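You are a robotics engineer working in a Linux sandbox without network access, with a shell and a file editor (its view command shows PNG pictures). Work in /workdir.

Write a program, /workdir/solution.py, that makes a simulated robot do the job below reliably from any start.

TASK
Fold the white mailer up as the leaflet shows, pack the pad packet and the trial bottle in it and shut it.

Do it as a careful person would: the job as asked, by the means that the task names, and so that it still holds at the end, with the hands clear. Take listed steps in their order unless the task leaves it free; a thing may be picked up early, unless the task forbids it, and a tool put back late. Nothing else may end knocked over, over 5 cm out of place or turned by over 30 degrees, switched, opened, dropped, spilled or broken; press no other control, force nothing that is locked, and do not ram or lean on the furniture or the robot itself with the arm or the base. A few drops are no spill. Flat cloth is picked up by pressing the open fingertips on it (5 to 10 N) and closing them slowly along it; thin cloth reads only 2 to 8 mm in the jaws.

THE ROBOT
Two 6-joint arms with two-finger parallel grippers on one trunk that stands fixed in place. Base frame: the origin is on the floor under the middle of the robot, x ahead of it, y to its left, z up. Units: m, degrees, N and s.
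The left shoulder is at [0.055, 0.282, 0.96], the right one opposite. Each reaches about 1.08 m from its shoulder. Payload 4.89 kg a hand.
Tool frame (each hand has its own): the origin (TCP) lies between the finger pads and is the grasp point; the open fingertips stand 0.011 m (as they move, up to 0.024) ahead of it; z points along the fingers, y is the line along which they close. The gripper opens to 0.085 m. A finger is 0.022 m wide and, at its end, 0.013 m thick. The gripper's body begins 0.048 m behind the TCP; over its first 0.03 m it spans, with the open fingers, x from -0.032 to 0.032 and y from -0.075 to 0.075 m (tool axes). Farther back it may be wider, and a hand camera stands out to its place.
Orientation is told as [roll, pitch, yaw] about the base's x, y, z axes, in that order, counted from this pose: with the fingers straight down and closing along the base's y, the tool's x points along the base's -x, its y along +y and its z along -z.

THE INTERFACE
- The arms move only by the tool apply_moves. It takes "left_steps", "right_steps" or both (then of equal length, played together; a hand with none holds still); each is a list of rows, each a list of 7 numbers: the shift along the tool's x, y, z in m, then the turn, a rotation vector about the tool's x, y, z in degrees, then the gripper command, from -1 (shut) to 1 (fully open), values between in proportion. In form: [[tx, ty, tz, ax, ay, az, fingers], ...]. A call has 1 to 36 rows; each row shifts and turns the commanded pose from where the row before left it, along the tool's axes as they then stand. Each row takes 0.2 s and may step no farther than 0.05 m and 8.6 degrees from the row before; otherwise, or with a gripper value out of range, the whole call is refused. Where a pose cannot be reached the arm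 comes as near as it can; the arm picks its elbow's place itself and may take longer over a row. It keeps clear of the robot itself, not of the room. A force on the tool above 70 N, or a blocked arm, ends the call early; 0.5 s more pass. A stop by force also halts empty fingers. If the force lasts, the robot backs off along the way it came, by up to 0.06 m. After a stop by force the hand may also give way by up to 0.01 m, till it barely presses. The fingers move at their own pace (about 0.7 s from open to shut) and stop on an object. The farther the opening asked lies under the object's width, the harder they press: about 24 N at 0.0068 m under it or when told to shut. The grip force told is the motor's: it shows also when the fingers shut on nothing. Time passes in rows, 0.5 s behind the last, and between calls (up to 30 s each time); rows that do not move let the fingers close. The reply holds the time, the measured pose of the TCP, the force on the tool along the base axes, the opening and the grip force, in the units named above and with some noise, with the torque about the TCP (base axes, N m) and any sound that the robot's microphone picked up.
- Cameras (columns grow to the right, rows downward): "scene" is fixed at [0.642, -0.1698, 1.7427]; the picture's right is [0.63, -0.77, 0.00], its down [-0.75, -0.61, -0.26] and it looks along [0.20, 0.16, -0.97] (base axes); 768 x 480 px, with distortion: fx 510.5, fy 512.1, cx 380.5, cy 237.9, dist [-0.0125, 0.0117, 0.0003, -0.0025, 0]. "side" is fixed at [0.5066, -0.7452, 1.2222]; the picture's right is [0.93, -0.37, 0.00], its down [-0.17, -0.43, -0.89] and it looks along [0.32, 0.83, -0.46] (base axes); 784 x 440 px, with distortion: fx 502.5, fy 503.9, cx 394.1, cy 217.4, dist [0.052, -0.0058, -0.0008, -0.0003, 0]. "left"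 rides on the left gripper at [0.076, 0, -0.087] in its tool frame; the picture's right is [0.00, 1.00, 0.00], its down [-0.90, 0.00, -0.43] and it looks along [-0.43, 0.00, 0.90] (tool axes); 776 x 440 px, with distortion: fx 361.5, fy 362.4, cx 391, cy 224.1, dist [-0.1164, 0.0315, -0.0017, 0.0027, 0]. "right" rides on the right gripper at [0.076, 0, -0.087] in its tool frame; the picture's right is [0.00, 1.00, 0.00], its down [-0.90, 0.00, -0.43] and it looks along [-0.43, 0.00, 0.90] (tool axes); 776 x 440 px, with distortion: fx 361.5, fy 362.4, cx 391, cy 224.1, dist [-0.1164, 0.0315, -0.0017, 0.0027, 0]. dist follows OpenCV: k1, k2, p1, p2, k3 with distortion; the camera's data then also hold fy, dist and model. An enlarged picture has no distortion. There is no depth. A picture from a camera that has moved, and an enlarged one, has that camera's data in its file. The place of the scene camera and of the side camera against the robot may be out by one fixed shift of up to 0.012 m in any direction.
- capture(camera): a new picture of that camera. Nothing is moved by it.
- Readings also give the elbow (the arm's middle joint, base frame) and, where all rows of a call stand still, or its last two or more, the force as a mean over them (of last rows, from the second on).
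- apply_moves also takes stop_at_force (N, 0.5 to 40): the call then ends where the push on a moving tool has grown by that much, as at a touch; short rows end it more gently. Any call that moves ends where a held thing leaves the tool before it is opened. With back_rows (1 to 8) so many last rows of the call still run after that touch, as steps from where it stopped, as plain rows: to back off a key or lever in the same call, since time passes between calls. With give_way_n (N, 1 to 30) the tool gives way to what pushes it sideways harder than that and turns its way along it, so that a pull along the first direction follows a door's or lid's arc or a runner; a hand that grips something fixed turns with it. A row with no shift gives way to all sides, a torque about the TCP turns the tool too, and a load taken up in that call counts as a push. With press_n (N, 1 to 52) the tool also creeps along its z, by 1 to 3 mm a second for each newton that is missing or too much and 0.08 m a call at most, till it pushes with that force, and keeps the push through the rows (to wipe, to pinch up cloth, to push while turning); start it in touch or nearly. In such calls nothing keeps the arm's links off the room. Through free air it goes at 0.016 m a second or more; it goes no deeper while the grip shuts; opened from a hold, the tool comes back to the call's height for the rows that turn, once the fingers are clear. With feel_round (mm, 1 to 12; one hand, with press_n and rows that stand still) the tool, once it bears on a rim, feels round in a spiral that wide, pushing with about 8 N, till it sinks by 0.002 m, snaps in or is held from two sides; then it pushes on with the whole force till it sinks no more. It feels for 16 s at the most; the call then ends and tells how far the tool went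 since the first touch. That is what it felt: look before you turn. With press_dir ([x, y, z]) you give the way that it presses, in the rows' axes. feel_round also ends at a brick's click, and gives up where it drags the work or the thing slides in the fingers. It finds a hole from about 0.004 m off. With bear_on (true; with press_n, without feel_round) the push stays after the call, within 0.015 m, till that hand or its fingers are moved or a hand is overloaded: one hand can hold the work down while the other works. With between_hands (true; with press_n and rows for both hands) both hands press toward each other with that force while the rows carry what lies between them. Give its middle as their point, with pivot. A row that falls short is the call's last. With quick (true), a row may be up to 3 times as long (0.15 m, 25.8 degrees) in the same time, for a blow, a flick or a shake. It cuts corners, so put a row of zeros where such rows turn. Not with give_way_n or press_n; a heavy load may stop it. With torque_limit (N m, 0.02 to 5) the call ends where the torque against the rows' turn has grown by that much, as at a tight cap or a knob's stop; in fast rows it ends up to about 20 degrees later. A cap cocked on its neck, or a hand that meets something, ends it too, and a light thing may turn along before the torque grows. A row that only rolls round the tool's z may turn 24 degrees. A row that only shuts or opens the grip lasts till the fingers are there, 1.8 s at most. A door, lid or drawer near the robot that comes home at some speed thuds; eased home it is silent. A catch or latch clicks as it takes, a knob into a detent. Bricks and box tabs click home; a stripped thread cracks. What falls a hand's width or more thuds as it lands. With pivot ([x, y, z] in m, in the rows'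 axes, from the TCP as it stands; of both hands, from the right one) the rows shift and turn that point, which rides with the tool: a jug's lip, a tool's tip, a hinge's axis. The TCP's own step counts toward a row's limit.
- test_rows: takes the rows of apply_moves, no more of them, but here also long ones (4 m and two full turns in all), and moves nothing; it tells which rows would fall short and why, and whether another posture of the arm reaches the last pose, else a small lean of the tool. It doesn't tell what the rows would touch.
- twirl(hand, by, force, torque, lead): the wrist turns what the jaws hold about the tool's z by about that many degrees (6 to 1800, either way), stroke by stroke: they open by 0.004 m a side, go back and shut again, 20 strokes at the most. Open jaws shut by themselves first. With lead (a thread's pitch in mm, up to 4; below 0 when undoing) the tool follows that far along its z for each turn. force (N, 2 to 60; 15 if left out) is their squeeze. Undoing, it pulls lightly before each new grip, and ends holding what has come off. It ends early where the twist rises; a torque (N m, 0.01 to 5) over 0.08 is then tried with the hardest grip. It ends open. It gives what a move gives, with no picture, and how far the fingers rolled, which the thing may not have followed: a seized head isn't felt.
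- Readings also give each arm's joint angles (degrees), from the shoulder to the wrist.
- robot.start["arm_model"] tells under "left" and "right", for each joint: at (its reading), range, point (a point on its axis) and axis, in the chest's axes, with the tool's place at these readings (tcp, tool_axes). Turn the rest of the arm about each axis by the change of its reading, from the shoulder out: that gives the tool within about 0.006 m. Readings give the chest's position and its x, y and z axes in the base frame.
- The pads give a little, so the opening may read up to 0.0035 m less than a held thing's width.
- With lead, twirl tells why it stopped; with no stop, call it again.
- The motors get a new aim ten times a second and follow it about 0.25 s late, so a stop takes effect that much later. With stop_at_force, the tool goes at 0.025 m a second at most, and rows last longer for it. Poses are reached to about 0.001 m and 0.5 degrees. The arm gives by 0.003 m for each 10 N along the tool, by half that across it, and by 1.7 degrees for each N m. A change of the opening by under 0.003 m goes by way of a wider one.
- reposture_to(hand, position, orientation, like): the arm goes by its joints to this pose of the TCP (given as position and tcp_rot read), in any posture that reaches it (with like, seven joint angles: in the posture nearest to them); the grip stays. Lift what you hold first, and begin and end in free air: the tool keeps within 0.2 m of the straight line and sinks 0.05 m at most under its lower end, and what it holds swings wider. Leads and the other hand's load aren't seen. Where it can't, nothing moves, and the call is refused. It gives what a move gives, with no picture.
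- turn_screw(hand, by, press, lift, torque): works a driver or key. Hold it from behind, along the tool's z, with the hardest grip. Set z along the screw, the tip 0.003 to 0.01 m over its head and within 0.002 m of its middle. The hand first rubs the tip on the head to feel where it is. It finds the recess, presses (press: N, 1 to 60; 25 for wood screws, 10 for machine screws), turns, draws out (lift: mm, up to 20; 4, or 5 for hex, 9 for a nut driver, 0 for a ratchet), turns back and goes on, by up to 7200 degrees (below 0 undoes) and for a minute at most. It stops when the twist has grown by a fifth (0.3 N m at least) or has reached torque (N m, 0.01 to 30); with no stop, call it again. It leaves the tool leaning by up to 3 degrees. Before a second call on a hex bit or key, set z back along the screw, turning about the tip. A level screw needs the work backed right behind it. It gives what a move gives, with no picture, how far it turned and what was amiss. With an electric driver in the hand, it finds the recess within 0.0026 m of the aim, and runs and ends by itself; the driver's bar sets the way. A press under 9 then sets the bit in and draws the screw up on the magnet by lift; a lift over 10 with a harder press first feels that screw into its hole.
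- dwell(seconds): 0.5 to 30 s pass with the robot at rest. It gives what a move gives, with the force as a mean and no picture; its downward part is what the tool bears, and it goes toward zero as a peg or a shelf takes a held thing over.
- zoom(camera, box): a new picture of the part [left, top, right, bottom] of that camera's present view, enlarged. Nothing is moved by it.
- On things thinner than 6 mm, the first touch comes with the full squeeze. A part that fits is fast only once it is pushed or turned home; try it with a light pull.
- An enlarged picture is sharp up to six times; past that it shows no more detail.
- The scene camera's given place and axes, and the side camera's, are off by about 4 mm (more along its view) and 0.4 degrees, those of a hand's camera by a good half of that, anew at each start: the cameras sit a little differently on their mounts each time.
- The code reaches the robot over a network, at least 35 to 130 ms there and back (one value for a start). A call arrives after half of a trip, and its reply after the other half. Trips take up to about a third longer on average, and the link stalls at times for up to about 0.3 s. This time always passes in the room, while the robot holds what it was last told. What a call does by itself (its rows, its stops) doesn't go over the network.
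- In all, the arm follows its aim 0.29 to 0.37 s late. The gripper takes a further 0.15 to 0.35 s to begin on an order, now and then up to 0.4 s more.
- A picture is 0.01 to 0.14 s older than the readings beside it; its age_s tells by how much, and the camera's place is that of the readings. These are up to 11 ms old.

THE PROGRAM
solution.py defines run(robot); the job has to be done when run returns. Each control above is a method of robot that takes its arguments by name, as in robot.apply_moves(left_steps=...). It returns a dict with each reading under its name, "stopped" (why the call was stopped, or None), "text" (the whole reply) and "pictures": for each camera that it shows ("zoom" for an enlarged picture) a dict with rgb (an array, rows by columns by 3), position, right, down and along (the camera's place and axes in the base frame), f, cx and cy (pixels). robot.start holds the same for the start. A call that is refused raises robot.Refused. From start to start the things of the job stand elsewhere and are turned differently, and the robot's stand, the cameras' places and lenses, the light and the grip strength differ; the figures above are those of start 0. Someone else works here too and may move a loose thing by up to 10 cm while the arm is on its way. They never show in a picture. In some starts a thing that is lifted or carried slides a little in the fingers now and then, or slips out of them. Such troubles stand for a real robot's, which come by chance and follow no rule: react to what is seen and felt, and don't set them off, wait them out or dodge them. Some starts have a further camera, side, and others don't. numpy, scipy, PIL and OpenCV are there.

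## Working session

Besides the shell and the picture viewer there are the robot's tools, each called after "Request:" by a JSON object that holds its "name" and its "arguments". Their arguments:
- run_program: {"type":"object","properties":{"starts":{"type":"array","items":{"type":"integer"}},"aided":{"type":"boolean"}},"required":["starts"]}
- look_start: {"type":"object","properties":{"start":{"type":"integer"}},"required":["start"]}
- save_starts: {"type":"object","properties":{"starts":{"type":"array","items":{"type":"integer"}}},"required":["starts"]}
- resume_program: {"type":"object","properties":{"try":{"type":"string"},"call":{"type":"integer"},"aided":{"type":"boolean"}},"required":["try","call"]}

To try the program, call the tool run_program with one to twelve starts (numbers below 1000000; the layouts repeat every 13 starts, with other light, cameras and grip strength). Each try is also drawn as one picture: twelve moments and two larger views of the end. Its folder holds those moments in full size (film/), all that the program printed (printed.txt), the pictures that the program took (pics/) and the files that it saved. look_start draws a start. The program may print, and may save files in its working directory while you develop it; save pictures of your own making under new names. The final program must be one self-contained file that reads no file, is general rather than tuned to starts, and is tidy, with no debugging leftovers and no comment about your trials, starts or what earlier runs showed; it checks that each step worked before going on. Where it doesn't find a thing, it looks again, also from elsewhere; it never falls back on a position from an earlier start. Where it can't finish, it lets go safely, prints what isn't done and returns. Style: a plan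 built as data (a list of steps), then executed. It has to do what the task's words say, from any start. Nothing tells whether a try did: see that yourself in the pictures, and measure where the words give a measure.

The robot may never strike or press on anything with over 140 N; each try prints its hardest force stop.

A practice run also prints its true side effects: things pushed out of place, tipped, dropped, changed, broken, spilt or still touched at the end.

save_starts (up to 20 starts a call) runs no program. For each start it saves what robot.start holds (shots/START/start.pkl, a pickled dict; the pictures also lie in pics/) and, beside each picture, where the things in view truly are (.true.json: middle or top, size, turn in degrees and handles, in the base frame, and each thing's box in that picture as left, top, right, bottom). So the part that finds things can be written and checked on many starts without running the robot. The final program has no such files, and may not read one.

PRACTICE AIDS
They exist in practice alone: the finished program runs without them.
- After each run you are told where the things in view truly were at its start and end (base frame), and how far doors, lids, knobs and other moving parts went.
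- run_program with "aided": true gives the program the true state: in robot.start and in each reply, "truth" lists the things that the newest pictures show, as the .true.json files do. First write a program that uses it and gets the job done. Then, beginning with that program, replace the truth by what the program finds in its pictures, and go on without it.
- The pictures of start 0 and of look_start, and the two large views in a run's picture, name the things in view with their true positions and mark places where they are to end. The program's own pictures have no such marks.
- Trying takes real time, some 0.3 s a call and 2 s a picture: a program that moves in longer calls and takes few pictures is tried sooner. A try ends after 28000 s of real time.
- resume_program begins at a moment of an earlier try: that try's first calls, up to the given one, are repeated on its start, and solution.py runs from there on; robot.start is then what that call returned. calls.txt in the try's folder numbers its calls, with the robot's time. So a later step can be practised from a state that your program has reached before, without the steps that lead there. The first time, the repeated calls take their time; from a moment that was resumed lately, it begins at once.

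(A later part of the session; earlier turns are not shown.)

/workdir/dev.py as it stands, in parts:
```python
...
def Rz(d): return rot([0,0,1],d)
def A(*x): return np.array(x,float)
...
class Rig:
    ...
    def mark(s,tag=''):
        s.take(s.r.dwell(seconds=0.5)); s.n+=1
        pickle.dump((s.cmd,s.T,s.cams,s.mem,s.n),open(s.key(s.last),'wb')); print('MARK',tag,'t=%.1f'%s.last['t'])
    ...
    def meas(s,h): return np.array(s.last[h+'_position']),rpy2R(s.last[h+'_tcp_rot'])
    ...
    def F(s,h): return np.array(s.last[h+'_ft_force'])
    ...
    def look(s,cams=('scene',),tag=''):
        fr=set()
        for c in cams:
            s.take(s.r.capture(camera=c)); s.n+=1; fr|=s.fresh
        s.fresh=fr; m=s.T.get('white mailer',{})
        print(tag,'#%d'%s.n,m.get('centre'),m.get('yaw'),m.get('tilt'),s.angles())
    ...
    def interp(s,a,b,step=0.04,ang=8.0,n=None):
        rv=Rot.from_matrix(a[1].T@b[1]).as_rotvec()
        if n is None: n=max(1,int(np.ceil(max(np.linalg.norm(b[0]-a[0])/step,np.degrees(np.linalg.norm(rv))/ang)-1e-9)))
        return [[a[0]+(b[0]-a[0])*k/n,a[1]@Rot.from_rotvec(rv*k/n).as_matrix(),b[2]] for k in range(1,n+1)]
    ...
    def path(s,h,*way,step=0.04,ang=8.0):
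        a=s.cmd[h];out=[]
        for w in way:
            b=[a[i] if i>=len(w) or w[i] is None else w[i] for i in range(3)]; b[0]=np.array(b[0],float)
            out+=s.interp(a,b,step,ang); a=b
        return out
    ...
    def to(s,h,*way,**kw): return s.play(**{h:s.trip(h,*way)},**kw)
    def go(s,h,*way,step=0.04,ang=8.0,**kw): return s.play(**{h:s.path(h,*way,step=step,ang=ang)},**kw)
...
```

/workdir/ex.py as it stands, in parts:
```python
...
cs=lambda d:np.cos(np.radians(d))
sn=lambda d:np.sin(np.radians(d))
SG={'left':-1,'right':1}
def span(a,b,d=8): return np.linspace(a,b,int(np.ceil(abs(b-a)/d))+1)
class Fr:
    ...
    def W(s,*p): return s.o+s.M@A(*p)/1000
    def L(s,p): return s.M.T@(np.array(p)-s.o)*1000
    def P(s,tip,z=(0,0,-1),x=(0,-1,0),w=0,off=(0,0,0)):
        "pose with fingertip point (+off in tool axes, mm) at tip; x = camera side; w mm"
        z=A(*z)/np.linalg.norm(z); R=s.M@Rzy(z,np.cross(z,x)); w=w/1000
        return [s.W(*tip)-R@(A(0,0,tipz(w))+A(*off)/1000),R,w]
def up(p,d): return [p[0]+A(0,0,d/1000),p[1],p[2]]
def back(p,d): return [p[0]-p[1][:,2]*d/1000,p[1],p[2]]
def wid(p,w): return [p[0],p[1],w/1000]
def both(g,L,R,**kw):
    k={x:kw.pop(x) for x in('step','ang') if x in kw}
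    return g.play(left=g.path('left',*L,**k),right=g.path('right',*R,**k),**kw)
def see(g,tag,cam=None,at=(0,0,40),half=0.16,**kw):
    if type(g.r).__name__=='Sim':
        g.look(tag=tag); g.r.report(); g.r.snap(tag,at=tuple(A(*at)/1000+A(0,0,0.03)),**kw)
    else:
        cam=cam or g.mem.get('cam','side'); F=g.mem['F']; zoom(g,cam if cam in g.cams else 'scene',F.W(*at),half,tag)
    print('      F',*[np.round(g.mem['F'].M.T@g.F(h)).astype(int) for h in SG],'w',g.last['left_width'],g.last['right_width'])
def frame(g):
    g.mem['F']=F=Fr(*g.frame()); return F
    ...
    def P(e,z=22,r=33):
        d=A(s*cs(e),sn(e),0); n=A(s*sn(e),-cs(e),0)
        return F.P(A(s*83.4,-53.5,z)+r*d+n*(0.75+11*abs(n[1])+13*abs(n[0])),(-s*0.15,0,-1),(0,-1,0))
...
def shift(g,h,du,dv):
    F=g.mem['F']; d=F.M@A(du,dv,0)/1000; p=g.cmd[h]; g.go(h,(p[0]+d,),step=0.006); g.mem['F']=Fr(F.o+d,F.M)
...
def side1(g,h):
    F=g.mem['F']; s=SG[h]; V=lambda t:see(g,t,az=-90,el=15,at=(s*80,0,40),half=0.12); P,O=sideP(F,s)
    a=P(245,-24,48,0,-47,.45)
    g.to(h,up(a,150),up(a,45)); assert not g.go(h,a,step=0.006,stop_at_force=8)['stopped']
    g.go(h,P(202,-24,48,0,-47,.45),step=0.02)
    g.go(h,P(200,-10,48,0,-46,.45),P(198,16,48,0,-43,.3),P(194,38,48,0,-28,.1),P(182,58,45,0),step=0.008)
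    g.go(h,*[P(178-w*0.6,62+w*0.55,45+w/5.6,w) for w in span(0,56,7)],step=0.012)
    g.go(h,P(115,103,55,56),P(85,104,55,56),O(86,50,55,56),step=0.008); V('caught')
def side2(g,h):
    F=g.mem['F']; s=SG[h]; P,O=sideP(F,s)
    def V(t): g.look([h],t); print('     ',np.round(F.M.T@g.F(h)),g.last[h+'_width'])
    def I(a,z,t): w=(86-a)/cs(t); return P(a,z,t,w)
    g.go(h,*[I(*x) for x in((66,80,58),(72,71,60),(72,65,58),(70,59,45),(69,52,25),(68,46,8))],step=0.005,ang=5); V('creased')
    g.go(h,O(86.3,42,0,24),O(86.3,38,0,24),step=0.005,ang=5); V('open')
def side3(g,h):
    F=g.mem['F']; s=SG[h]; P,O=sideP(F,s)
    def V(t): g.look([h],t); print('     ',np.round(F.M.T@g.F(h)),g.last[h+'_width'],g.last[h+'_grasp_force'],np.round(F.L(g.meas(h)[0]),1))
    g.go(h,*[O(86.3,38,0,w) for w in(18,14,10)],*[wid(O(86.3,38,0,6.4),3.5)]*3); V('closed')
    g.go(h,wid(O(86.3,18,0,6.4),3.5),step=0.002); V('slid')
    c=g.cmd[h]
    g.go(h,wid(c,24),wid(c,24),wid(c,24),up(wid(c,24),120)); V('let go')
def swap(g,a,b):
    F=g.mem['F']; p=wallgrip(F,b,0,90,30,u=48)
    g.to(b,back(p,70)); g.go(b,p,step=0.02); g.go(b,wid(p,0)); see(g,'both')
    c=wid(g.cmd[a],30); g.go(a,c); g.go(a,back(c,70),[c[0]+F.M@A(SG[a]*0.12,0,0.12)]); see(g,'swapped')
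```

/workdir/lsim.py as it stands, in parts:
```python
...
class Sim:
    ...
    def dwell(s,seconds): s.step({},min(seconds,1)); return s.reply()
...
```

Request:
{"name": "resume_program", "arguments": {"try": "027_start4", "call": 56, "aided": true}}

```text
start 4: the program ran to its end; ended at 238 s after 54 calls; force stops 0; side effects: mailer front is still touched; picture: runs/030_start4/film.png
truly, at the start (base frame, m): white mailer middle [0.749, 0.106, 0.741], turned -92.0 degrees; pad packet middle [0.916, 0.352, 0.749], turned -1.0 degrees; white mailer inside top [0.753, 0.106, 0.742], turned -92.0 degrees; trial bottle middle [0.661, -0.228, 0.75], turned -73.0 degrees; white mailer right front ear middle [0.662, 0.002, 0.741], turned to -0.0 degrees (shut 90.0, open 0.0); white mailer right inner wall middle [0.743, -0.08, 0.741], turned to 0.0 degrees (shut 90.0, open 0.0); white mailer right wall top middle [0.744, -0.046, 0.741], turned to 0.0 degrees (shut 90.0, open 0.0); white mailer right outer wall middle [0.745, -0.012, 0.741], turned to -0.0 degrees (shut 90.0, open 0.0); white mailer front wall middle [0.664, 0.109, 0.741], turned to 0.0 degrees (shut 90.0, open 0.0); white mailer right back ear middle [0.829, -0.003, 0.741], turned to 0.0 degrees (shut 90.0, open 0.0)
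truly, at the end (base frame, m): white mailer middle [0.611, 0.11, 0.741], turned -88.0 degrees; pad packet middle [0.916, 0.352, 0.749], turned -1.0 degrees; white mailer inside top [0.615, 0.11, 0.742], turned -88.0 degrees; trial bottle middle [0.661, -0.228, 0.75], turned -73.0 degrees; white mailer left front ear middle [0.578, 0.192, 0.771], turned to 89.5 degrees (shut 90.0, open 0.0); white mailer front wall middle [0.558, 0.108, 0.773], turned to 89.9 degrees (shut 90.0, open 0.0); white mailer left wall top middle [0.608, 0.194, 0.805], turned to 87.9 degrees (shut 90.0, open 0.0); white mailer left inner wall middle [0.608, 0.191, 0.774], turned to 91.5 degrees (shut 90.0, open 0.0); white mailer left outer wall middle [0.608, 0.196, 0.773], turned to 89.6 degrees (shut 90.0, open 0.0); white mailer right lid wing middle [0.68, 0.011, 0.858], turned to 0.2 degrees (shut 90.0, open 0.0); white mailer right inner wall middle [0.615, 0.012, 0.812], turned to 44.4 degrees (shut 90.0, open 0.0); white mailer left back ear middle [0.641, 0.195, 0.774], turned to 89.4 degrees (shut 90.0, open 0.0); white mailer tuck flap middle [0.683, 0.113, 0.938], turned to 0.3 degrees (shut 90.0, open 0.0); white mailer lid middle [0.676, 0.113, 0.857], turned to 0.8 degrees (shut 90.0, open 0.0); white mailer right wall top middle [0.616, -0.016, 0.793], turned to 53.1 degrees (shut 90.0, open 0.0); white mailer back wall middle [0.668, 0.112, 0.773], turned to 84.2 degrees (shut 90.0, open 0.0)
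truly, parts that move: white mailer right front ear turns from 90 (shut) to 0 (open) degrees: -0 at the start, -0 to 164.3 on the way, 89.5 at the end; white mailer right inner wall turns from 90 (shut) to 0 (open) degrees: 0 at the start, 0 to 78.1 on the way, 44.4 at the end; white mailer right wall top turns from 90 (shut) to 0 (open) degrees: 0 at the start, -0.3 to 93.6 on the way, 53.1 at the end; white mailer right outer wall turns from 90 (shut) to 0 (open) degrees: -0 at the start, -0 to 90.4 on the way, 89.3 at the end; white mailer front wall turns from 90 (shut) to 0 (open) degrees: 0 at the start, 0 to 91.9 on the way, 89.9 at the end; white mailer right back ear turns from 90 (shut) to 0 (open) degrees: 0 at the start, 0 to 163.6 on the way, 89.4 at the end; white mailer left wall top turns from 90 (shut) to 0 (open) degrees: 32.7 at the start, 32.7 to 89.1 on the way, 87.9 at the end; white mailer left inner wall turns from 90 (shut) to 0 (open) degrees: 12.9 at the start, 12.9 to 107.7 on the way, 91.5 at the end
=1
      [-1.  1.  3.] 0.0241
closed #59 [0.612, 0.108, 0.742] -88.0 2 Bw=84 Fw=91 LBe=90 LFe=90 Liw=108 Llidwg=1 Low=90 Lwt=72
      [0. 0. 0.] 0.0065 11.6 [-83.   -4.8  63.9]
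  NOTE 60 heard : click, click
slid #61 [0.612, 0.108, 0.741] -88.0 0 Bw=84 Fw=90 LBe=90 LFe=90 Liw=91 Llidwg=1 Low=90 Lwt=89
      [-1.  1. 18.] 0.0066 12.3 [-83.   -2.4  52. ]
let go #63 [0.611, 0.108, 0.741] -88.0 1 Bw=84 Fw=91 Liw=91 Llidwg=1 Low=90 Lwt=88 lid=1
      [-0.  1.  0.] 0.024 0.1 [-86.2  -5.5 163.7]
 #65 [0.611, 0.108, 0.741] -88.0 1 Bw=84 Fw=91 Liw=91 Llidwg=1 Low=90 Lwt=88 lid=1
both z#69 [0.611, 0.109, 0.741] -88.0 1 Bw=84 Fw=91 LBe=89 LFe=90 Liw=91 Low=90 Lwt=88
      F [ 0  0 -1] [0 0 5] w 0.0019 0.0022
swapped z#72 [0.611, 0.109, 0.741] -88.0 1 Bw=84 Fw=91 LBe=89 LFe=90 Liw=91 Llidwg=1 Low=90 Lwt=88 lid=1
      F [0 0 0] [0 0 0] w 0.0019 0.03
MARK swapped t=180.6
b ear0 z#75 [0.611, 0.109, 0.741] -88.0 1 Bw=84 Fw=91 LBe=89 LFe=90 Liw=91 Low=90 Lwt=88
      F [1 0 0] [0 0 0] w 0.0019 0.0
b ear90 z#77 [0.611, 0.109, 0.741] -88.0 1 Fw=91 LBe=89 LFe=90 Liw=91 Low=90 Lwt=88 RBe=91
      F [0 1 1] [1 0 1] w 0.0019 0.0
b ear z#79 [0.611, 0.109, 0.741] -88.0 1 Bw=84 Fw=90 LBe=89 LFe=90 Liw=91 Low=90 Lwt=88 RBe=164
      F [0 2 0] [0 1 1] w 0.0019 0.0
f ear z#83 [0.611, 0.109, 0.741] -88.0 1 Bw=84 Fw=90 LBe=89 LFe=90 Liw=91 Low=90 Lwt=88 RBe=85 RFe=164
      F [-1 -1  0] [0 0 0] w 0.0019 0.0
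MARK ears t=204.9
caught z#92 [0.611, 0.109, 0.741] -88.0 1 Fw=90 LBe=89 LFe=90 Liw=92 Low=90 Lwt=88 RBe=90 RFe=90 Riw=13 Row=90 Rwt=33
      F [-1  0  2] [2 0 1] w 0.0019 0.0558
  (left the tool, row 8/17)
creased #95 [0.611, 0.11, 0.741] -88.0 0 Fw=90 LBe=89 LFe=90 Liw=92 Low=90 Lwt=88 RBe=90 RFe=90 Riw=50 Row=90 Rwt=94
      [-1. -0.  2.] 0.0181
open #97 [0.611, 0.11, 0.741] -88.0 0 Fw=90 LBe=89 LFe=90 Liw=92 Low=90 Lwt=88 RBe=90 RFe=90 Riw=50 Row=90 Rwt=94
      [ 1. -0.  2.] 0.0239
closed #99 [0.611, 0.109, 0.741] -88.0 0 Fw=90 LBe=89 LFe=90 Liw=92 Low=90 Lwt=88 RBe=89 RFe=90 Riw=78 Row=89 Rwt=90
      [-4. -1.  3.] 0.0118 19.6 [82.  -3.9 62.6]
slid #101 [0.611, 0.109, 0.741] -88.0 0 Fw=90 LBe=89 LFe=90 Liw=92 Low=90 Lwt=88 RBe=89 RFe=90 Riw=78 Row=89 Rwt=90
      [ 1. -8. 36.] 0.0126 20.9 [81.6 -3.4 59.6]
let go #103 [0.611, 0.11, 0.741] -88.0 0 Bw=84 Fw=90 LBe=89 LFe=90 Liw=92 Low=90 Lwt=88 lid=1 Riw=44 Rwt=53
      [0. 0. 1.] 0.0243 0.0 [ 83.9  -2.8 163.6]
MARK tray t=237.3
 #107 [0.611, 0.11, 0.741] -88.0 0 Bw=84 Fw=90 LBe=89 LFe=90 Liw=92 Low=90 Lwt=88 lid=1 Riw=44 Rwt=53
```

```bash
cd /workdir
python3 - <<'EOF'
s=open('ex.py').read()
s=s.replace("g.go(h,O(86.3,42,0,24),O(86.3,38,0,24),step=0.005,ang=5); V('open')","g.go(h,O(86.3,44,0,30),O(86.3,44,0,30),O(86.3,20,0,28),step=0.008,ang=5); V('open')")
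s=s.replace("g.go(h,*[O(86.3,38,0,w) for w in(18,14,10)],*[wid(O(86.3,38,0,6.4),3.5)]*3); V('closed')",
 "g.go(h,*[O(86.3,z,0,w) for z,w in((20,24),(22,20),(24,17),(26,14),(28,11),(30,8),(32,8),(34,8),(36,8))],*[wid(O(86.3,38,0,6.4),3.5)]*3); V('closed')")
open('ex.py','w').write(s)
EOF
grep dwell runs/030*/calls.txt | tail -3
cat > solution.py <<'EOF'
import sys; sys.path.insert(0,'/workdir')
from ex import *
def run(robot):
    g=Rig(robot)
    side1(g,'right'); side2(g,'right'); side3(g,'right'); 
    g.go('right',[g.cmd['right'][0]+A(0,-0.15,0.05)]); shift(g,'left',0,100); see(g,'shifted')
    c=wid(g.cmd['left'],30); g.go('left',c); g.go('left',back(c,70),[c[0]+A(0,0.15,0.15)]); g.look(['scene','side','right']); frame(g); g.mark('tray')
EOF
```

```text
76 180.6 s dwell
88 204.9 s dwell
107 237.3 s dwell
```

Request:
{"name": "resume_program", "arguments": {"try": "030_start4", "call": 88, "aided": true}}

```text
start 4: the program ran to its end; ended at 250 s after 26 calls; force stops 0; side effects: none; picture: runs/031_start4/film.png
truly, at the start (base frame, m): white mailer middle [0.749, 0.106, 0.741], turned -92.0 degrees; pad packet middle [0.916, 0.352, 0.749], turned -1.0 degrees; white mailer inside top [0.753, 0.106, 0.742], turned -92.0 degrees; trial bottle middle [0.661, -0.228, 0.75], turned -73.0 degrees; white mailer right front ear middle [0.662, 0.002, 0.741], turned to -0.0 degrees (shut 90.0, open 0.0); white mailer right inner wall middle [0.743, -0.08, 0.741], turned to 0.0 degrees (shut 90.0, open 0.0); white mailer right wall top middle [0.744, -0.046, 0.741], turned to 0.0 degrees (shut 90.0, open 0.0); white mailer right outer wall middle [0.745, -0.012, 0.741], turned to -0.0 degrees (shut 90.0, open 0.0); white mailer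 front wall middle [0.664, 0.109, 0.741], turned to 0.0 degrees (shut 90.0, open 0.0); white mailer right back ear middle [0.829, -0.003, 0.741], turned to 0.0 degrees (shut 90.0, open 0.0)
truly, at the end (base frame, m): white mailer middle [0.711, 0.114, 0.741], turned -88.0 degrees; pad packet middle [0.916, 0.352, 0.749], turned -1.0 degrees; white mailer inside top [0.715, 0.114, 0.742], turned -88.0 degrees; trial bottle middle [0.661, -0.228, 0.75], turned -73.0 degrees; white mailer left lid wing middle [0.771, 0.217, 0.858], turned to 1.1 degrees (shut 90.0, open 0.0); white mailer left wall top middle [0.707, 0.197, 0.805], turned to 87.6 degrees (shut 90.0, open 0.0); white mailer left outer wall middle [0.707, 0.2, 0.773], turned to 89.6 degrees (shut 90.0, open 0.0); white mailer left inner wall middle [0.707, 0.194, 0.774], turned to 91.7 degrees (shut 90.0, open 0.0); white mailer left back ear middle [0.74, 0.198, 0.774], turned to 89.4 degrees (shut 90.0, open 0.0); white mailer tuck flap middle [0.782, 0.116, 0.938], turned to 0.3 degrees (shut 90.0, open 0.0); white mailer right wall top middle [0.714, 0.03, 0.806], turned to 77.5 degrees (shut 90.0, open 0.0); white mailer right lid wing middle [0.779, 0.015, 0.858], turned to 0.2 degrees (shut 90.0, open 0.0); white mailer right front ear middle [0.684, 0.029, 0.771], turned to 89.5 degrees (shut 90.0, open 0.0); white mailer lid middle [0.775, 0.116, 0.857], turned to 0.7 degrees (shut 90.0, open 0.0); white mailer right outer wall middle [0.714, 0.028, 0.773], turned to 89.7 degrees (shut 90.0, open 0.0); white mailer right inner wall middle [0.714, 0.033, 0.775], turned to 101.7 degrees (shut 90.0, open 0.0)
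truly, parts that move: white mailer right front ear turns from 90 (shut) to 0 (open) degrees: -0 at the start, -0 to 164.4 on the way, 89.5 at the end; white mailer right inner wall turns from 90 (shut) to 0 (open) degrees: 0 at the start, 0 to 108.6 on the way, 101.7 at the end; white mailer right wall top turns from 90 (shut) to 0 (open) degrees: 0 at the start, -0.3 to 93.3 on the way, 77.5 at the end; white mailer right outer wall turns from 90 (shut) to 0 (open) degrees: -0 at the start, -0 to 90.4 on the way, 89.7 at the end; white mailer front wall turns from 90 (shut) to 0 (open) degrees: 0 at the start, 0 to 91.9 on the way, 90.3 at the end; white mailer right back ear turns from 90 (shut) to 0 (open) degrees: 0 at the start, 0 to 162.9 on the way, 89.5 at the end; white mailer left wall top turns from 90 (shut) to 0 (open) degrees: 32.7 at the start, 32.7 to 88.9 on the way, 87.6 at the end; white mailer left inner wall turns from 90 (shut) to 0 (open) degrees: 12.9 at the start, 12.9 to 107.7 on the way, 91.7 at the end
caught z#92 [0.612, 0.11, 0.741] -88.0 0 Fw=90 LBe=89 LFe=90 Liw=92 Low=90 Lwt=88 RBe=90 RFe=90 Riw=13 Row=90 Rwt=33
      F [-1  0  2] [2 0 2] w 0.0022 0.056
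creased #94 [0.612, 0.109, 0.741] -88.0 0 Fw=90 LBe=89 LFe=90 Liw=92 Low=90 Lwt=88 RBe=90 RFe=90 Riw=51 Row=90 Rwt=93
      [-0. -1.  2.] 0.0183
open #96 [0.612, 0.11, 0.741] -88.0 0 Bw=84 Fw=90 LBe=89 LFe=90 Liw=92 Low=90 Lwt=88 RBe=91 RFe=90 Riw=59 Row=90 Rwt=93
      [1. 1. 2.] 0.0283
closed #98 [0.613, 0.107, 0.748] -88.0 4 Fw=90 LBe=89 LFe=90 Liw=92 Low=90 Lwt=88 RBe=90 RFe=90 Riw=109 Row=90 Rwt=72
      [ 4.  1. -9.] 0.0073 21.3 [83.2 -2.8 59.2]
slid #100 [0.612, 0.111, 0.741] -87.0 0 Fw=90 LBe=89 LFe=90 Liw=92 Low=90 Lwt=88 RBe=90 RFe=90 Riw=104 Row=90 Rwt=76
      [ 2. -2. 10.] 0.0064 11.2 [82.  -2.7 47.6]
let go #102 [0.611, 0.109, 0.742] -88.0 1 Bw=84 Fw=90 LBe=89 LFe=90 Liw=92 Low=90 Lwt=88 lid=1 Riw=102 Rwt=77
      [-1.  0.  0.] 0.0237 0.0 [ 85.6  -1.  161.1]
shifted z#105 [0.711, 0.113, 0.742] -88.0 0 Bw=84 Fw=90 LBe=89 LFe=90 Liw=92 Llidwg=1 Low=90 Lwt=88 lid=1 RFe=90 Riw=102 Rwt=78
      F [ 0 -3  7] [0 0 0] w 0.0022 0.0237
 #110 [0.711, 0.114, 0.741] -88.0 0 LBe=89 LFe=90 Liw=92 Llidwg=1 Low=90 Lwt=88 lid=1 RFe=90 Riw=102 Row=90 Rwt=78
MARK tray t=249.6
```

```bash
cd /workdir
python3 - <<'EOF'
s=open('ex.py').read()
a=s.index("    g.go(h,*[I(*x) for x in((66,80,58)"); b=s.index("def swap")
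s=s[:a]+'''    I=lambda a,z,t:P(a,z,t,(86.3-a)/cs(t))
    g.go(h,I(56,80,48),I(56,63,30),step=0.005,ang=5); V('flat')
    g.go(h,I(58,50,12),I(62,42,0),step=0.005,ang=5); V('down')
    g.go(h,*[O(86.3,41,0,w) for w in(20,16,13,10)],*[wid(O(86.3,41,0,6.4),3)]*3); V('closed')
    g.go(h,wid(O(86.3,18,0,6.4),3),step=0.002); V('slid')
    c=g.cmd[h]
    g.go(h,wid(c,24),wid(c,24),wid(c,24),up(wid(c,24),120)); V('let go')
'''+s[b:]
s=s.replace("def V(t): g.look([h],t); print('     ',np.round(F.M.T@g.F(h)),g.last[h+'_width'])","def V(t): g.look([h],t); print('     ',np.round(F.M.T@g.F(h)),g.last[h+'_width'],g.last[h+'_grasp_force'],np.round(F.L(g.meas(h)[0]),1))")
open('ex.py','w').write(s)
EOF
sed -i "s/ side3(g,'right');//" solution.py
```

```text
(no output)
```

Request:
{"name": "resume_program", "arguments": {"try": "030_start4", "call": 88, "aided": true}}

```text
start 4: the program ran to its end; ended at 247 s after 27 calls; force stops 0; side effects: none; picture: runs/032_start4/film.png
truly, at the start (base frame, m): white mailer middle [0.749, 0.106, 0.741], turned -92.0 degrees; pad packet middle [0.916, 0.352, 0.749], turned -1.0 degrees; white mailer inside top [0.753, 0.106, 0.742], turned -92.0 degrees; trial bottle middle [0.661, -0.228, 0.75], turned -73.0 degrees; white mailer right front ear middle [0.662, 0.002, 0.741], turned to -0.0 degrees (shut 90.0, open 0.0); white mailer right inner wall middle [0.743, -0.08, 0.741], turned to 0.0 degrees (shut 90.0, open 0.0); white mailer right wall top middle [0.744, -0.046, 0.741], turned to 0.0 degrees (shut 90.0, open 0.0); white mailer right outer wall middle [0.745, -0.012, 0.741], turned to -0.0 degrees (shut 90.0, open 0.0); white mailer front wall middle [0.664, 0.109, 0.741], turned to 0.0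 degrees (shut 90.0, open 0.0); white mailer right back ear middle [0.829, -0.003, 0.741], turned to 0.0 degrees (shut 90.0, open 0.0)
truly, at the end (base frame, m): white mailer middle [0.713, 0.115, 0.741], turned -88.0 degrees; pad packet middle [0.916, 0.352, 0.749], turned -1.0 degrees; white mailer inside top [0.717, 0.116, 0.742], turned -88.0 degrees; trial bottle middle [0.661, -0.228, 0.75], turned -73.0 degrees; white mailer left lid wing middle [0.773, 0.22, 0.858], turned to 1.1 degrees (shut 90.0, open 0.0); white mailer left wall top middle [0.709, 0.199, 0.805], turned to 87.6 degrees (shut 90.0, open 0.0); white mailer left outer wall middle [0.709, 0.201, 0.773], turned to 89.6 degrees (shut 90.0, open 0.0); white mailer left inner wall middle [0.709, 0.196, 0.774], turned to 91.7 degrees (shut 90.0, open 0.0); white mailer right wall top middle [0.718, -0.011, 0.793], turned to 50.7 degrees (shut 90.0, open 0.0); white mailer right inner wall middle [0.717, 0.017, 0.811], turned to 48.9 degrees (shut 90.0, open 0.0); white mailer left back ear middle [0.742, 0.2, 0.774], turned to 89.4 degrees (shut 90.0, open 0.0); white mailer right lid wing middle [0.782, 0.017, 0.858], turned to 0.2 degrees (shut 90.0, open 0.0); white mailer tuck flap middle [0.785, 0.118, 0.938], turned to 0.3 degrees (shut 90.0, open 0.0); white mailer right front ear middle [0.686, 0.03, 0.772], turned to 86.8 degrees (shut 90.0, open 0.0); white mailer right outer wall middle [0.717, 0.009, 0.766], turned to 50.2 degrees (shut 90.0, open 0.0); white mailer lid middle [0.778, 0.118, 0.857], turned to 0.8 degrees (shut 90.0, open 0.0)
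truly, parts that move: white mailer right front ear turns from 90 (shut) to 0 (open) degrees: -0 at the start, -0 to 90 on the way, 86.8 at the end; white mailer right inner wall turns from 90 (shut) to 0 (open) degrees: 0 at the start, 0 to 85.5 on the way, 48.9 at the end; white mailer right wall top turns from 90 (shut) to 0 (open) degrees: 0 at the start, -0.3 to 91.9 on the way, 50.7 at the end; white mailer right outer wall turns from 90 (shut) to 0 (open) degrees: -0 at the start, -0 to 90.4 on the way, 50.2 at the end; white mailer front wall turns from 90 (shut) to 0 (open) degrees: 0 at the start, 0 to 90.1 on the way, 89.5 at the end; white mailer right back ear turns from 90 (shut) to 0 (open) degrees: 0 at the start, 0 to 90.1 on the way, 84.4 at the end; white mailer left wall top turns from 90 (shut) to 0 (open) degrees: 87.7 at the start, 87.6 to 87.7 on the way, 87.6 at the end; white mailer left inner wall turns from 90 (shut) to 0 (open) degrees: 91.7 at the start, 91.7 to 91.7 on the way, 91.7 at the end
caught z#92 [0.612, 0.11, 0.741] -88.0 0 Fw=90 LBe=89 Liw=92 Low=90 Lwt=88 lid=1 RBe=90 RFe=90 Riw=13 Row=90 Rwt=33
      F [0 0 1] [1 1 0] w 0.0022 0.0557
  (left the tool, row 5/6)
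flat #95 [0.611, 0.111, 0.741] -88.0 0 Bw=84 Fw=90 LBe=89 Liw=92 Low=90 Lwt=88 RBe=90 RFe=90 Riw=10 Row=90 Rwt=83
      [1. 0. 1.] 0.0352 0.5 [81.9 -4.3 75.2]
down #97 [0.612, 0.111, 0.741] -88.0 0 Bw=84 Fw=90 LBe=89 Liw=92 Low=90 Lwt=88 RBe=90 RFe=90 Riw=48 Row=90 Rwt=92
      [ 0. -1.  0.] 0.0248 1.7 [72.8 -3.8 66.4]
closed #99 [0.611, 0.11, 0.741] -88.0 0 Bw=84 Fw=90 LBe=89 Liw=92 Low=90 Lwt=88 RBe=89 RFe=90 Riw=84 Row=89 Rwt=86
      [-5. -1.  2.] 0.0108 25.8 [81.8 -4.  65.7]
slid #101 [0.611, 0.11, 0.741] -88.0 0 Bw=84 Fw=89 LBe=89 Liw=92 Low=90 Lwt=88 RBe=90 RFe=90 Riw=86 Row=90 Rwt=84
      [  2. -11.  44.] 0.0114 27.0 [81.  -3.5 63.5]
let go #103 [0.612, 0.111, 0.741] -88.0 0 Bw=84 Fw=90 LBe=89 LFe=90 Liw=92 Low=90 Lwt=88 lid=1 Riw=49 Rwt=51
      [-0. -0. -1.] 0.0244 0.0 [ 82.4  -3.9 161.1]
shifted z#106 [0.713, 0.115, 0.741] -88.0 0 Bw=84 Fw=90 LBe=89 LFe=90 Liw=92 Llidwg=1 Low=90 Lwt=88 lid=1 RBe=84 RFe=87 Riw=49
      F [ 0 -1  0] [0 1 0] w 0.0022 0.0244
 #111 [0.713, 0.115, 0.741] -88.0 0 LBe=89 LFe=90 Liw=92 Llidwg=1 Low=90 Lwt=88 lid=1 RFe=87 Riw=49 Row=50 Rwt=51
MARK tray t=247.4
```

```bash
cd /workdir
python3 - <<'EOF'
s=open('ex.py').read()
a=s.index("    g.go(h,*[O(86.3,41,0,w)"); b=s.index("def swap")
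s=s[:a]+'''    g.go(h,O(86.3,42,0,30),O(86.3,13,0,30),step=0.008); V('low')
    g.go(h,*[O(86.3,13,0,w) for w in(24,20,16,13,10)],*[wid(O(86.3,13,0,6.4),3)]*3); V('closed')
    g.go(h,wid(O(86.3,-3,0,6.4),3),step=0.002); V('slid')
    c=O(86.3,5,0,6.4)
    g.go(h,wid(c,10),wid(c,10),wid(c,10),wid(c,24),wid(c,24),up(wid(c,24),80)); V('let go')
    c=P(81,66,0,0,-10); g.go(h,up(c,15),up(c,15),up(c,15)); g.go(h,up(c,-5),step=0.003); V('pressed'); g.go(h,up(c,60)); V('done')
'''+s[b:]
open('ex.py','w').write(s)
EOF
```

```text
(no output)
```

Request:
{"name": "resume_program", "arguments": {"try": "030_start4", "call": 88, "aided": true}}

```text
start 4: the program ran to its end; ended at 254 s after 33 calls; force stops 0; side effects: none; picture: runs/033_start4/film.png
truly, at the start (base frame, m): white mailer middle [0.749, 0.106, 0.741], turned -92.0 degrees; pad packet middle [0.916, 0.352, 0.749], turned -1.0 degrees; white mailer inside top [0.753, 0.106, 0.742], turned -92.0 degrees; trial bottle middle [0.661, -0.228, 0.75], turned -73.0 degrees; white mailer right front ear middle [0.662, 0.002, 0.741], turned to -0.0 degrees (shut 90.0, open 0.0); white mailer right inner wall middle [0.743, -0.08, 0.741], turned to 0.0 degrees (shut 90.0, open 0.0); white mailer right wall top middle [0.744, -0.046, 0.741], turned to 0.0 degrees (shut 90.0, open 0.0); white mailer right outer wall middle [0.745, -0.012, 0.741], turned to -0.0 degrees (shut 90.0, open 0.0); white mailer front wall middle [0.664, 0.109, 0.741], turned to 0.0 degrees (shut 90.0, open 0.0); white mailer right back ear middle [0.829, -0.003, 0.741], turned to 0.0 degrees (shut 90.0, open 0.0)
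truly, at the end (base frame, m): white mailer middle [0.711, 0.113, 0.741], turned -88.0 degrees; pad packet middle [0.916, 0.352, 0.749], turned -1.0 degrees; white mailer inside top [0.715, 0.113, 0.742], turned -88.0 degrees; trial bottle middle [0.661, -0.228, 0.75], turned -73.0 degrees; white mailer left lid wing middle [0.772, 0.217, 0.858], turned to 1.1 degrees (shut 90.0, open 0.0); white mailer left wall top middle [0.708, 0.197, 0.805], turned to 87.6 degrees (shut 90.0, open 0.0); white mailer left outer wall middle [0.708, 0.199, 0.773], turned to 89.6 degrees (shut 90.0, open 0.0); white mailer left inner wall middle [0.708, 0.194, 0.774], turned to 91.7 degrees (shut 90.0, open 0.0); white mailer left back ear middle [0.741, 0.198, 0.774], turned to 89.4 degrees (shut 90.0, open 0.0); white mailer right wall top middle [0.714, 0.03, 0.805], turned to 88.5 degrees (shut 90.0, open 0.0); white mailer right lid wing middle [0.78, 0.014, 0.858], turned to 0.2 degrees (shut 90.0, open 0.0); white mailer tuck flap middle [0.783, 0.116, 0.938], turned to 0.3 degrees (shut 90.0, open 0.0); white mailer right front ear middle [0.684, 0.029, 0.771], turned to 89.5 degrees (shut 90.0, open 0.0); white mailer right outer wall middle [0.714, 0.027, 0.773], turned to 89.6 degrees (shut 90.0, open 0.0); white mailer lid middle [0.776, 0.116, 0.857], turned to 0.7 degrees (shut 90.0, open 0.0); white mailer right inner wall middle [0.714, 0.032, 0.774], turned to 91.6 degrees (shut 90.0, open 0.0)
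truly, parts that move: white mailer right front ear turns from 90 (shut) to 0 (open) degrees: -0 at the start, -0 to 90 on the way, 89.5 at the end; white mailer right inner wall turns from 90 (shut) to 0 (open) degrees: 0 at the start, 0 to 106.3 on the way, 91.6 at the end; white mailer right wall top turns from 90 (shut) to 0 (open) degrees: 0 at the start, -0.3 to 92.5 on the way, 88.5 at the end; white mailer right outer wall turns from 90 (shut) to 0 (open) degrees: -0 at the start, -0 to 90.4 on the way, 89.6 at the end; white mailer front wall turns from 90 (shut) to 0 (open) degrees: 0 at the start, 0 to 90.1 on the way, 89.9 at the end; white mailer right back ear turns from 90 (shut) to 0 (open) degrees: 0 at the start, 0 to 90.1 on the way, 89.4 at the end; white mailer left wall top turns from 90 (shut) to 0 (open) degrees: 87.7 at the start, 87.6 to 87.7 on the way, 87.6 at the end; white mailer left inner wall turns from 90 (shut) to 0 (open) degrees: 91.7 at the start, 91.7 to 91.7 on the way, 91.7 at the end
caught z#92 [0.612, 0.11, 0.741] -88.0 0 Fw=90 LBe=89 Liw=92 Low=90 Lwt=88 lid=1 RBe=90 RFe=90 Riw=13 Row=90 Rwt=34
      F [-1  0  2] [2 1 0] w 0.0022 0.0557
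flat #94 [0.612, 0.11, 0.741] -88.0 0 Bw=84 Fw=90 LBe=89 Liw=92 Low=90 Lwt=88 RBe=89 RFe=90 Riw=9 Row=90 Rwt=83
      [0. 1. 0.] 0.0355 1.1 [81.8 -3.6 76.2]
down #96 [0.612, 0.11, 0.741] -88.0 0 Bw=84 Fw=90 LBe=89 Liw=92 Low=90 Lwt=88 RBe=90 RFe=90 Riw=45 Row=90 Rwt=92
      [ 1. -0.  1.] 0.0244 0.9 [73.4 -3.6 68. ]
low #98 [0.612, 0.11, 0.741] -88.0 0 Bw=84 Fw=90 LBe=89 Liw=92 Low=90 Lwt=88 RBe=90 RFe=90 Riw=60 Row=90 Rwt=92
      [ 3. -1.  3.] 0.0301 2.3 [70.6 -3.6 40.2]
closed #100 [0.612, 0.11, 0.741] -88.0 0 Bw=84 Fw=90 LBe=89 Liw=92 Low=90 Lwt=88 RBe=90 RFe=90 Riw=106 Row=90 Rwt=74
      [1. 1. 4.] 0.0065 12.0 [82.9 -3.3 40.3]
  NOTE 101 heard : click, click
slid #102 [0.612, 0.11, 0.741] -88.0 0 Bw=84 Fw=90 LBe=89 Liw=92 Low=90 Lwt=88 RBe=90 RFe=90 Riw=92 Row=90 Rwt=89
      [ 7. -1. 21.] 0.0065 15.2 [82.5 -2.6 32.3]
let go #104 [0.612, 0.109, 0.741] -88.0 0 Fw=90 LBe=89 LFe=90 Liw=92 Low=90 Lwt=88 RBe=89 RFe=90 Riw=92 Row=90 Rwt=88
      [-1.  1.  0.] 0.0236 0.0 [ 81.5  -1.2 109. ]
pressed #107 [0.612, 0.109, 0.741] -88.0 0 Fw=90 LBe=89 Liw=92 Low=90 Lwt=88 lid=1 RBe=90 RFe=90 Riw=92 Row=90 Rwt=88
      [ 1. -1.  8.] 0.0 23.2 [78.6 -9.5 89.3]
done #109 [0.612, 0.109, 0.741] -88.0 0 Fw=90 LBe=89 LFe=90 Liw=92 Low=90 Lwt=88 lid=1 RFe=90 Riw=92 Row=90 Rwt=88
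      [ 0. -1. -0.] 0.0 22.9 [ 82.   -8.7 150.4]
shifted z#112 [0.711, 0.113, 0.741] -88.0 0 Bw=84 Fw=90 LBe=89 LFe=90 Liw=92 Llidwg=1 Low=90 Lwt=88 lid=1 RFe=90 Riw=92 Rwt=88
      F [ 1 -2  6] [0 0 0] w 0.0022 0.0
 #117 [0.711, 0.113, 0.741] -88.0 0 LBe=89 LFe=90 Liw=92 Llidwg=1 Low=90 Lwt=88 lid=1 RFe=90 Riw=92 Row=90 Rwt=88
MARK tray t=254.3
```

```bash
cd /workdir
cat >> ex.py <<'EOF'
def pack(g,h,name,u,v,wd):
    F=g.mem['F']; s=SG[h]; t=g.T[name]; I=Fr(A(*t['centre'][:2],0.74),Rz(t['yaw'])); zt=t['size'][2]*1000-9
    print(t)
    x=min(((1,0,0),(-1,0,0)),key=lambda x:(I.M@A(*x))[0])
    p=I.P((0,0,zt),x=x,w=wd); o=wid(p,80)
    g.to(h,up(o,100)); g.go(h,o,step=0.02); g.go(h,wid(p,0)); g.go(h,up(wid(p,0),130)); print('held',g.last[h+'_width'],g.F(h))
    q=wid(F.P((u,v,1.5+zt+wd/2*sn(9)),(s*sn(9),0,-cs(9)),(0,-1,0),wd),0)
    g.to(h,up(q,115)); g.go(h,up(q,15),step=0.02); r=g.go(h,q,step=0.005,stop_at_force=6); print(r['stopped']); see(g,'in')
    c=wid(g.cmd[h],wd+6); g.go(h,c,c); g.go(h,up(c,120),[c[0]+F.M@A(s*0.2,-0.05,0.16)]); g.look(['scene']); print(name,F.L(g.T[name]['centre']),g.T[name]['yaw'])
class Lid:
    def __init__(l,F,beta,b=84):
        l.F=F; l.H=A(0,53.5+63.9*cs(b),0.75+63.9*sn(b)); l.d=A(0,-cs(beta),sn(beta)); l.n=A(0,-sn(beta),-cs(beta)); l.beta=beta
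    def at(l,u,s,n=0): return l.H+A(u,0,0)+s*l.d+n*l.n
def clamp(g,h):
    F=g.mem['F']; s=SG[h]; L=Lid(F,95)
    p=F.P(L.at(s*64,70),-A(s*cs(35),0,0)-sn(35)*L.d,L.d,0)
    g.to(h,back(wid(p,50),110)); g.go(h,wid(p,50),step=0.02); g.go(h,p); see(g,'clamp',at=(0,40,120))
def flap(g,h,top=135):
    F=g.mem['F']; s=SG[h]; L=Lid(F,95)
    def P(c):
        e=95-c; d=A(0,-cs(e),sn(e)); n=A(0,sn(e),cs(e))
        return F.P(L.at(s*20,104.8)+35*d+5.75*n+A(0,6*np.clip(n[1]*4,-1,1),-5),(-s*0.2,0.15,-1),(0,-1,0))
    g.to(h,up(P(-25),70)); g.go(h,P(-25),*[P(c) for c in span(-25,top,10)],step=0.02); see(g,'flap',at=(0,40,120))
    g.go(h,*[P(c) for c in span(top,60,12)],up(P(60),40),[P(60)[0]+F.M@A(s*0.2,0,0.06)])
def wingP(F,h,a,beta=95,b=84,d=36,s_=62):
    s=SG[h]; L=Lid(F,beta,b); e=A(s*cs(a),0,0)+sn(a)*L.n; n=A(s*sn(a),0,0)-cs(a)*L.n
    return F.P(L.at(s*77.5,s_)+d*e+n*(0.75+np.interp(a,[0,45,90,130],[13,7,2,5]))+A(0,0,-6),(-s*cs(20),0,-sn(20)),(0,0,1))
def wing(g,h,top=125):
    F=g.mem['F']; a=wingP(F,h,-25)
    g.to(h,back(a,70)); g.go(h,a,*[wingP(F,h,x) for x in span(-25,top,10)],step=0.02); see(g,'wing',at=(0,40,120))
    g.go(h,*[wingP(F,h,x) for x in span(top,55,12)],back(wingP(F,h,55),60))
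def hold(g,h):
    F=g.mem['F']; s=SG[h]; p=F.P((s*83,-22,36),(0,sn(30),-cs(30)),(0,-1,0),6.4)
    g.go(h,[g.cmd[h][0]+F.M@A(s*0.03,-0.06,0)]); g.to(h,back(wid(p,30),60)); g.go(h,wid(p,30),step=0.02); g.go(h,wid(p,2),wid(p,2),wid(p,2)); see(g,'hold',at=(0,40,120))
def release(g,h,w,d):
    c=wid(g.cmd[h],w); g.go(h,c,c,c,back(c,d))
def wings_in(g,low=50):
    F=g.mem['F']; W=lambda h,a,be=95:wingP(F,h,a,be,np.interp(be,[50,95],[88,84]),40)
    g.go('left',[g.cmd['left'][0]+F.M@A(-0.09,0,0)]); g.to('left',back(W('left',55),50)); g.to('right',back(W('right',55),50))
    both(g,*[[W(h,a) for a in span(55,95,8)] for h in SG],step=0.015); see(g,'wings',at=(0,40,120))
    both(g,*[[W(h,95,b) for b in span(95,68,4)] for h in SG]); see(g,'68',at=(0,40,120))
    both(g,*[[W(h,95,b) for b in span(68,low,3)] for h in SG]); see(g,'low',at=(0,40,120))
    both(g,*[[back(g.cmd[h],15)] for h in SG],step=0.003);both(g,*[[back(g.cmd[h],100)] for h in SG]); see(g,'free',at=(0,40,120))
def ridgeP(F,h,beta,c,b=88,r=30,extra=0):
    L=Lid(F,beta,b); R=L.at(SG[h]*10,104.8); e=beta-c; f=A(0,-cs(e),sn(e)); z=f-L.d; z/=np.linalg.norm(z)
    return F.P(R+r*(f-L.d)/2,z,(SG[h],0,0),r*np.linalg.norm(f+L.d)+1.5+extra)
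def tuck(g,h,b0=52):
    F=g.mem['F']; a=ridgeP(F,h,b0,75,extra=20)
    g.to(h,back(a,70)); g.go(h,a,step=0.02); see(g,'ridge',at=(0,0,100))
    g.go(h,*[ridgeP(F,h,b0,c) for c in span(75,115,5)]); see(g,'V',at=(0,0,100))
    g.go(h,*[ridgeP(F,h,b,115) for b in span(b0,33,3)]); see(g,'33',at=(0,0,100))
    g.go(h,*[ridgeP(F,h,b,115) for b in span(33,22,3)]); see(g,'22',at=(0,0,100))
    release(g,h,55,60); see(g,'entered',at=(0,0,100))
    P=lambda b:F.P(Lid(F,b,88).at(0,85,-1),(0,0,-1),(SG[h],0,0))
    g.to(h,up(P(35),15)); r=g.go(h,*[P(b) for b in span(35,-3,3)],stop_at_force=12); print(r['stopped']); see(g,'pressed',at=(0,0,60))
    g.go(h,up(g.cmd[h],100)); see(g,'shut',at=(0,0,60)); g.r.dwell(seconds=10); see(g,'10s',at=(0,0,60))
EOF
grep dwell runs/033*/calls.txt | tail -1
cat > solution.py <<'EOF'
import sys; sys.path.insert(0,'/workdir')
from ex import *
def run(robot):
    g=Rig(robot); g.mem['cam']='side'
    pack(g,'left','pad packet',-34,4,55); pack(g,'right','trial bottle',37,3.5,46); frame(g); g.mark('packed')
    clamp(g,'right'); flap(g,'left'); wing(g,'left'); hold(g,'left'); release(g,'right',50,110); wing(g,'right'); release(g,'left',30,60); g.look(['scene','side']); frame(g); g.mark('creased')
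    wings_in(g); g.look(['scene','side']); frame(g); g.mark('wings')
    tuck(g,'right')
EOF
```

```text
121 254.3 s dwell
```

Request:
{"name": "resume_program", "arguments": {"try": "033_start4", "call": 121, "aided": true}}

```text
start 4: the program crashed; ended at 290 s after 23 calls; force stops 0; side effects: mailer on the floor; picture: runs/034_start4/film.png
truly, at the start (base frame, m): white mailer middle [0.749, 0.106, 0.741], turned -92.0 degrees; pad packet middle [0.916, 0.352, 0.749], turned -1.0 degrees; white mailer inside top [0.753, 0.106, 0.742], turned -92.0 degrees; trial bottle middle [0.661, -0.228, 0.75], turned -73.0 degrees; white mailer right front ear middle [0.662, 0.002, 0.741], turned to -0.0 degrees (shut 90.0, open 0.0); white mailer right inner wall middle [0.743, -0.08, 0.741], turned to 0.0 degrees (shut 90.0, open 0.0); white mailer right wall top middle [0.744, -0.046, 0.741], turned to 0.0 degrees (shut 90.0, open 0.0); white mailer right outer wall middle [0.745, -0.012, 0.741], turned to -0.0 degrees (shut 90.0, open 0.0); white mailer front wall middle [0.664, 0.109, 0.741], turned to 0.0 degrees (shut 90.0, open 0.0); white mailer right back ear middle [0.829, -0.003, 0.741], turned to 0.0 degrees (shut 90.0, open 0.0)
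truly, at the end (base frame, m): white mailer middle [0.377, 0.489, 0.001], turned 162.0 degrees; pad packet middle [0.723, 0.201, 0.749], turned -41.0 degrees; trial bottle middle [0.719, 0.076, 0.75], turned 4.0 degrees
truly, parts that move: white mailer right front ear turns from 90 (shut) to 0 (open) degrees: -0 at the start, -0 to 90 on the way, 89.5 at the end; white mailer right inner wall turns from 90 (shut) to 0 (open) degrees: 0 at the start, 0 to 103 on the way, 90.8 at the end; white mailer right wall top turns from 90 (shut) to 0 (open) degrees: 0 at the start, -0.3 to 92.9 on the way, 88.6 at the end; white mailer right outer wall turns from 90 (shut) to 0 (open) degrees: -0 at the start, -0 to 90.4 on the way, 89.6 at the end; white mailer front wall turns from 90 (shut) to 0 (open) degrees: 0 at the start, 0 to 90.1 on the way, 89.5 at the end; white mailer right back ear turns from 90 (shut) to 0 (open) degrees: 0 at the start, 0 to 90.5 on the way, 89.4 at the end; white mailer left wall top turns from 90 (shut) to 0 (open) degrees: 87.7 at the start, 87.6 to 87.7 on the way, 87.6 at the end; white mailer left inner wall turns from 90 (shut) to 0 (open) degrees: 91.7 at the start, 91.7 to 91.7 on the way, 91.7 at the end
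{'name': 'pad packet', 'centre': [0.916, 0.352, 0.749], 'size': [0.08, 0.055, 0.019], 'yaw': -1.0, 'tilt': 0, 'foot_top_z': [0.74, 0.759]}
held 0.055 [ 0.3  0.5 -0.8]
None
in z#126 [0.635, 0.049, 0.773] -60.0 38 Bw=84 Fw=90 LBe=89 Liw=92 Llidwg=-14 Low=90 Lwt=88 lid=87 RBe=89 Riw=91 Rwt=89 tuck=-140
      F [-1  0  6] [0 0 1] w 0.055 0.0002
 #129 [0.623, 0.043, 0.741] -61.0 0 Bw=84 Fw=90 LBe=89 Llidwg=-1 lid=44 RBe=89 RFe=90 Riw=91 Rlidwg=-1 Row=90 Rwt=89 tuck=-81
pad packet [-37.94195193   2.3255717    9.        ] 2.0
{'name': 'trial bottle', 'centre': [0.661, -0.228, 0.75], 'size': [0.095, 0.046, 0.02], 'yaw': -73.0, 'tilt': 0, 'foot_top_z': [0.74, 0.76]}
held 0.0459 [-0.6 -0.8  0.1]
  NOTE 136 heard : thud
None
in z#137 [0.377, 0.489, 0.001] 162.0 0 
      F [0 0 0] [ 0  0 -1] w 0.0606 0.0459
 #140 [0.377, 0.489, 0.001] 162.0 0 
trial bottle [37.25665657  6.70384524 10.        ] 4.0
MARK packed t=290.4
Traceback (most recent call last):
  File "solution.py", line 6, in run
    clamp(g,'right'); flap(g,'left'); wing(g,'left'); hold(g,'left'); release(g,'right',50,110); wing(g,'right'); release(g,'left',30,60); g.look(['scene','side']); frame(g); g.mark('creased')
    ~~~~~^^^^^^^^^^^
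  File "/workdir/ex.py", line 133, in clamp
    g.to(h,back(wid(p,50),110)); g.go(h,wid(p,50),step=0.02); g.go(h,p); see(g,'clamp',at=(0,40,120))
    ~~~~^^^^^^^^^^^^^^^^^^^^^^^
  File "/workdir/dev.py", line 110, in to
    def to(s,h,*way,**kw): return s.play(**{h:s.trip(h,*way)},**kw)
                                              ~~~~~~^^^^^^^^
  File "/workdir/dev.py", line 103, in trip
    qb=k.solve(b[0],b[1]); n=max(1,int(np.ceil(np.linalg.norm(b[0]-a[0])/step)))
  File "/workdir/dev.py", line 143, in solve
    raise RuntimeError('no ik %s %s'%(p,np.round(q)))
RuntimeError: no ik [0.18901437 0.47333418 0.95072422] [ 86.  90.   2.  53. 144. -68.]
```

```bash
cd /workdir && cat runs/034*/printed.txt | cut -c1-220 | sed -E 's/(LBe|LFe|Liw|Low|Lwt|RBe|RFe|Riw|Row|Rwt)=(8[7-9]|9[0-3]) ?//g'; grep dwell runs/034*/calls.txt | tail -4
```

```text
{'name': 'pad packet', 'centre': [0.916, 0.352, 0.749], 'size': [0.08, 0.055, 0.019], 'yaw': -1.0, 'tilt': 0, 'foot_top_z': [0.74, 0.759]}
held 0.055 [ 0.3  0.5 -0.8]
None
in z#126 [0.635, 0.049, 0.773] -60.0 38 Bw=84 Fw=90 Llidwg=-14 lid=87 tuck=-140
      F [-1  0  6] [0 0 1] w 0.055 0.0002
 #129 [0.623, 0.043, 0.741] -61.0 0 Bw=84 Fw=90 Llidwg=-1 lid=44 Rlidwg=-1 tuck=-81
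pad packet [-37.94195193   2.3255717    9.        ] 2.0
{'name': 'trial bottle', 'centre': [0.661, -0.228, 0.75], 'size': [0.095, 0.046, 0.02], 'yaw': -73.0, 'tilt': 0, 'foot_top_z': [0.74, 0.76]}
held 0.0459 [-0.6 -0.8  0.1]
  NOTE 136 heard : thud
None
in z#137 [0.377, 0.489, 0.001] 162.0 0 
      F [0 0 0] [ 0  0 -1] w 0.0606 0.0459
 #140 [0.377, 0.489, 0.001] 162.0 0 
trial bottle [37.25665657  6.70384524 10.        ] 4.0
MARK packed t=290.4
Traceback (most recent call last):
  File "solution.py", line 6, in run
    clamp(g,'right'); flap(g,'left'); wing(g,'left'); hold(g,'left'); release(g,'right',50,110); wing(g,'right'); release(g,'left',30,60); g.look(['scene','side']); frame(g); g.mark('creased')
    ~~~~~^^^^^^^^^^^
  File "/workdir/ex.py", line 133, in clamp
    g.to(h,back(wid(p,50),110)); g.go(h,wid(p,50),step=0.02); g.go(h,p); see(g,'clamp',at=(0,40,120))
    ~~~~^^^^^^^^^^^^^^^^^^^^^^^
  File "/workdir/dev.py", line 110, in to
    def to(s,h,*way,**kw): return s.play(**{h:s.trip(h,*way)},**kw)
                                              ~~~~~~^^^^^^^^
  File "/workdir/dev.py", line 103, in trip
    qb=k.solve(b[0],b[1]); n=max(1,int(np.ceil(np.linalg.norm(b[0]-a[0])/step)))
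  File "/workdir/dev.py", line 143, in solve
    raise RuntimeError('no ik %s %s'%(p,np.round(q)))
RuntimeError: no ik [0.18901437 0.47333418 0.95072422] [ 86.  90.   2.  53. 144. -68.]
76 180.6 s dwell
88 204.6 s dwell
121 251.2 s dwell
144 290.4 s dwell
```

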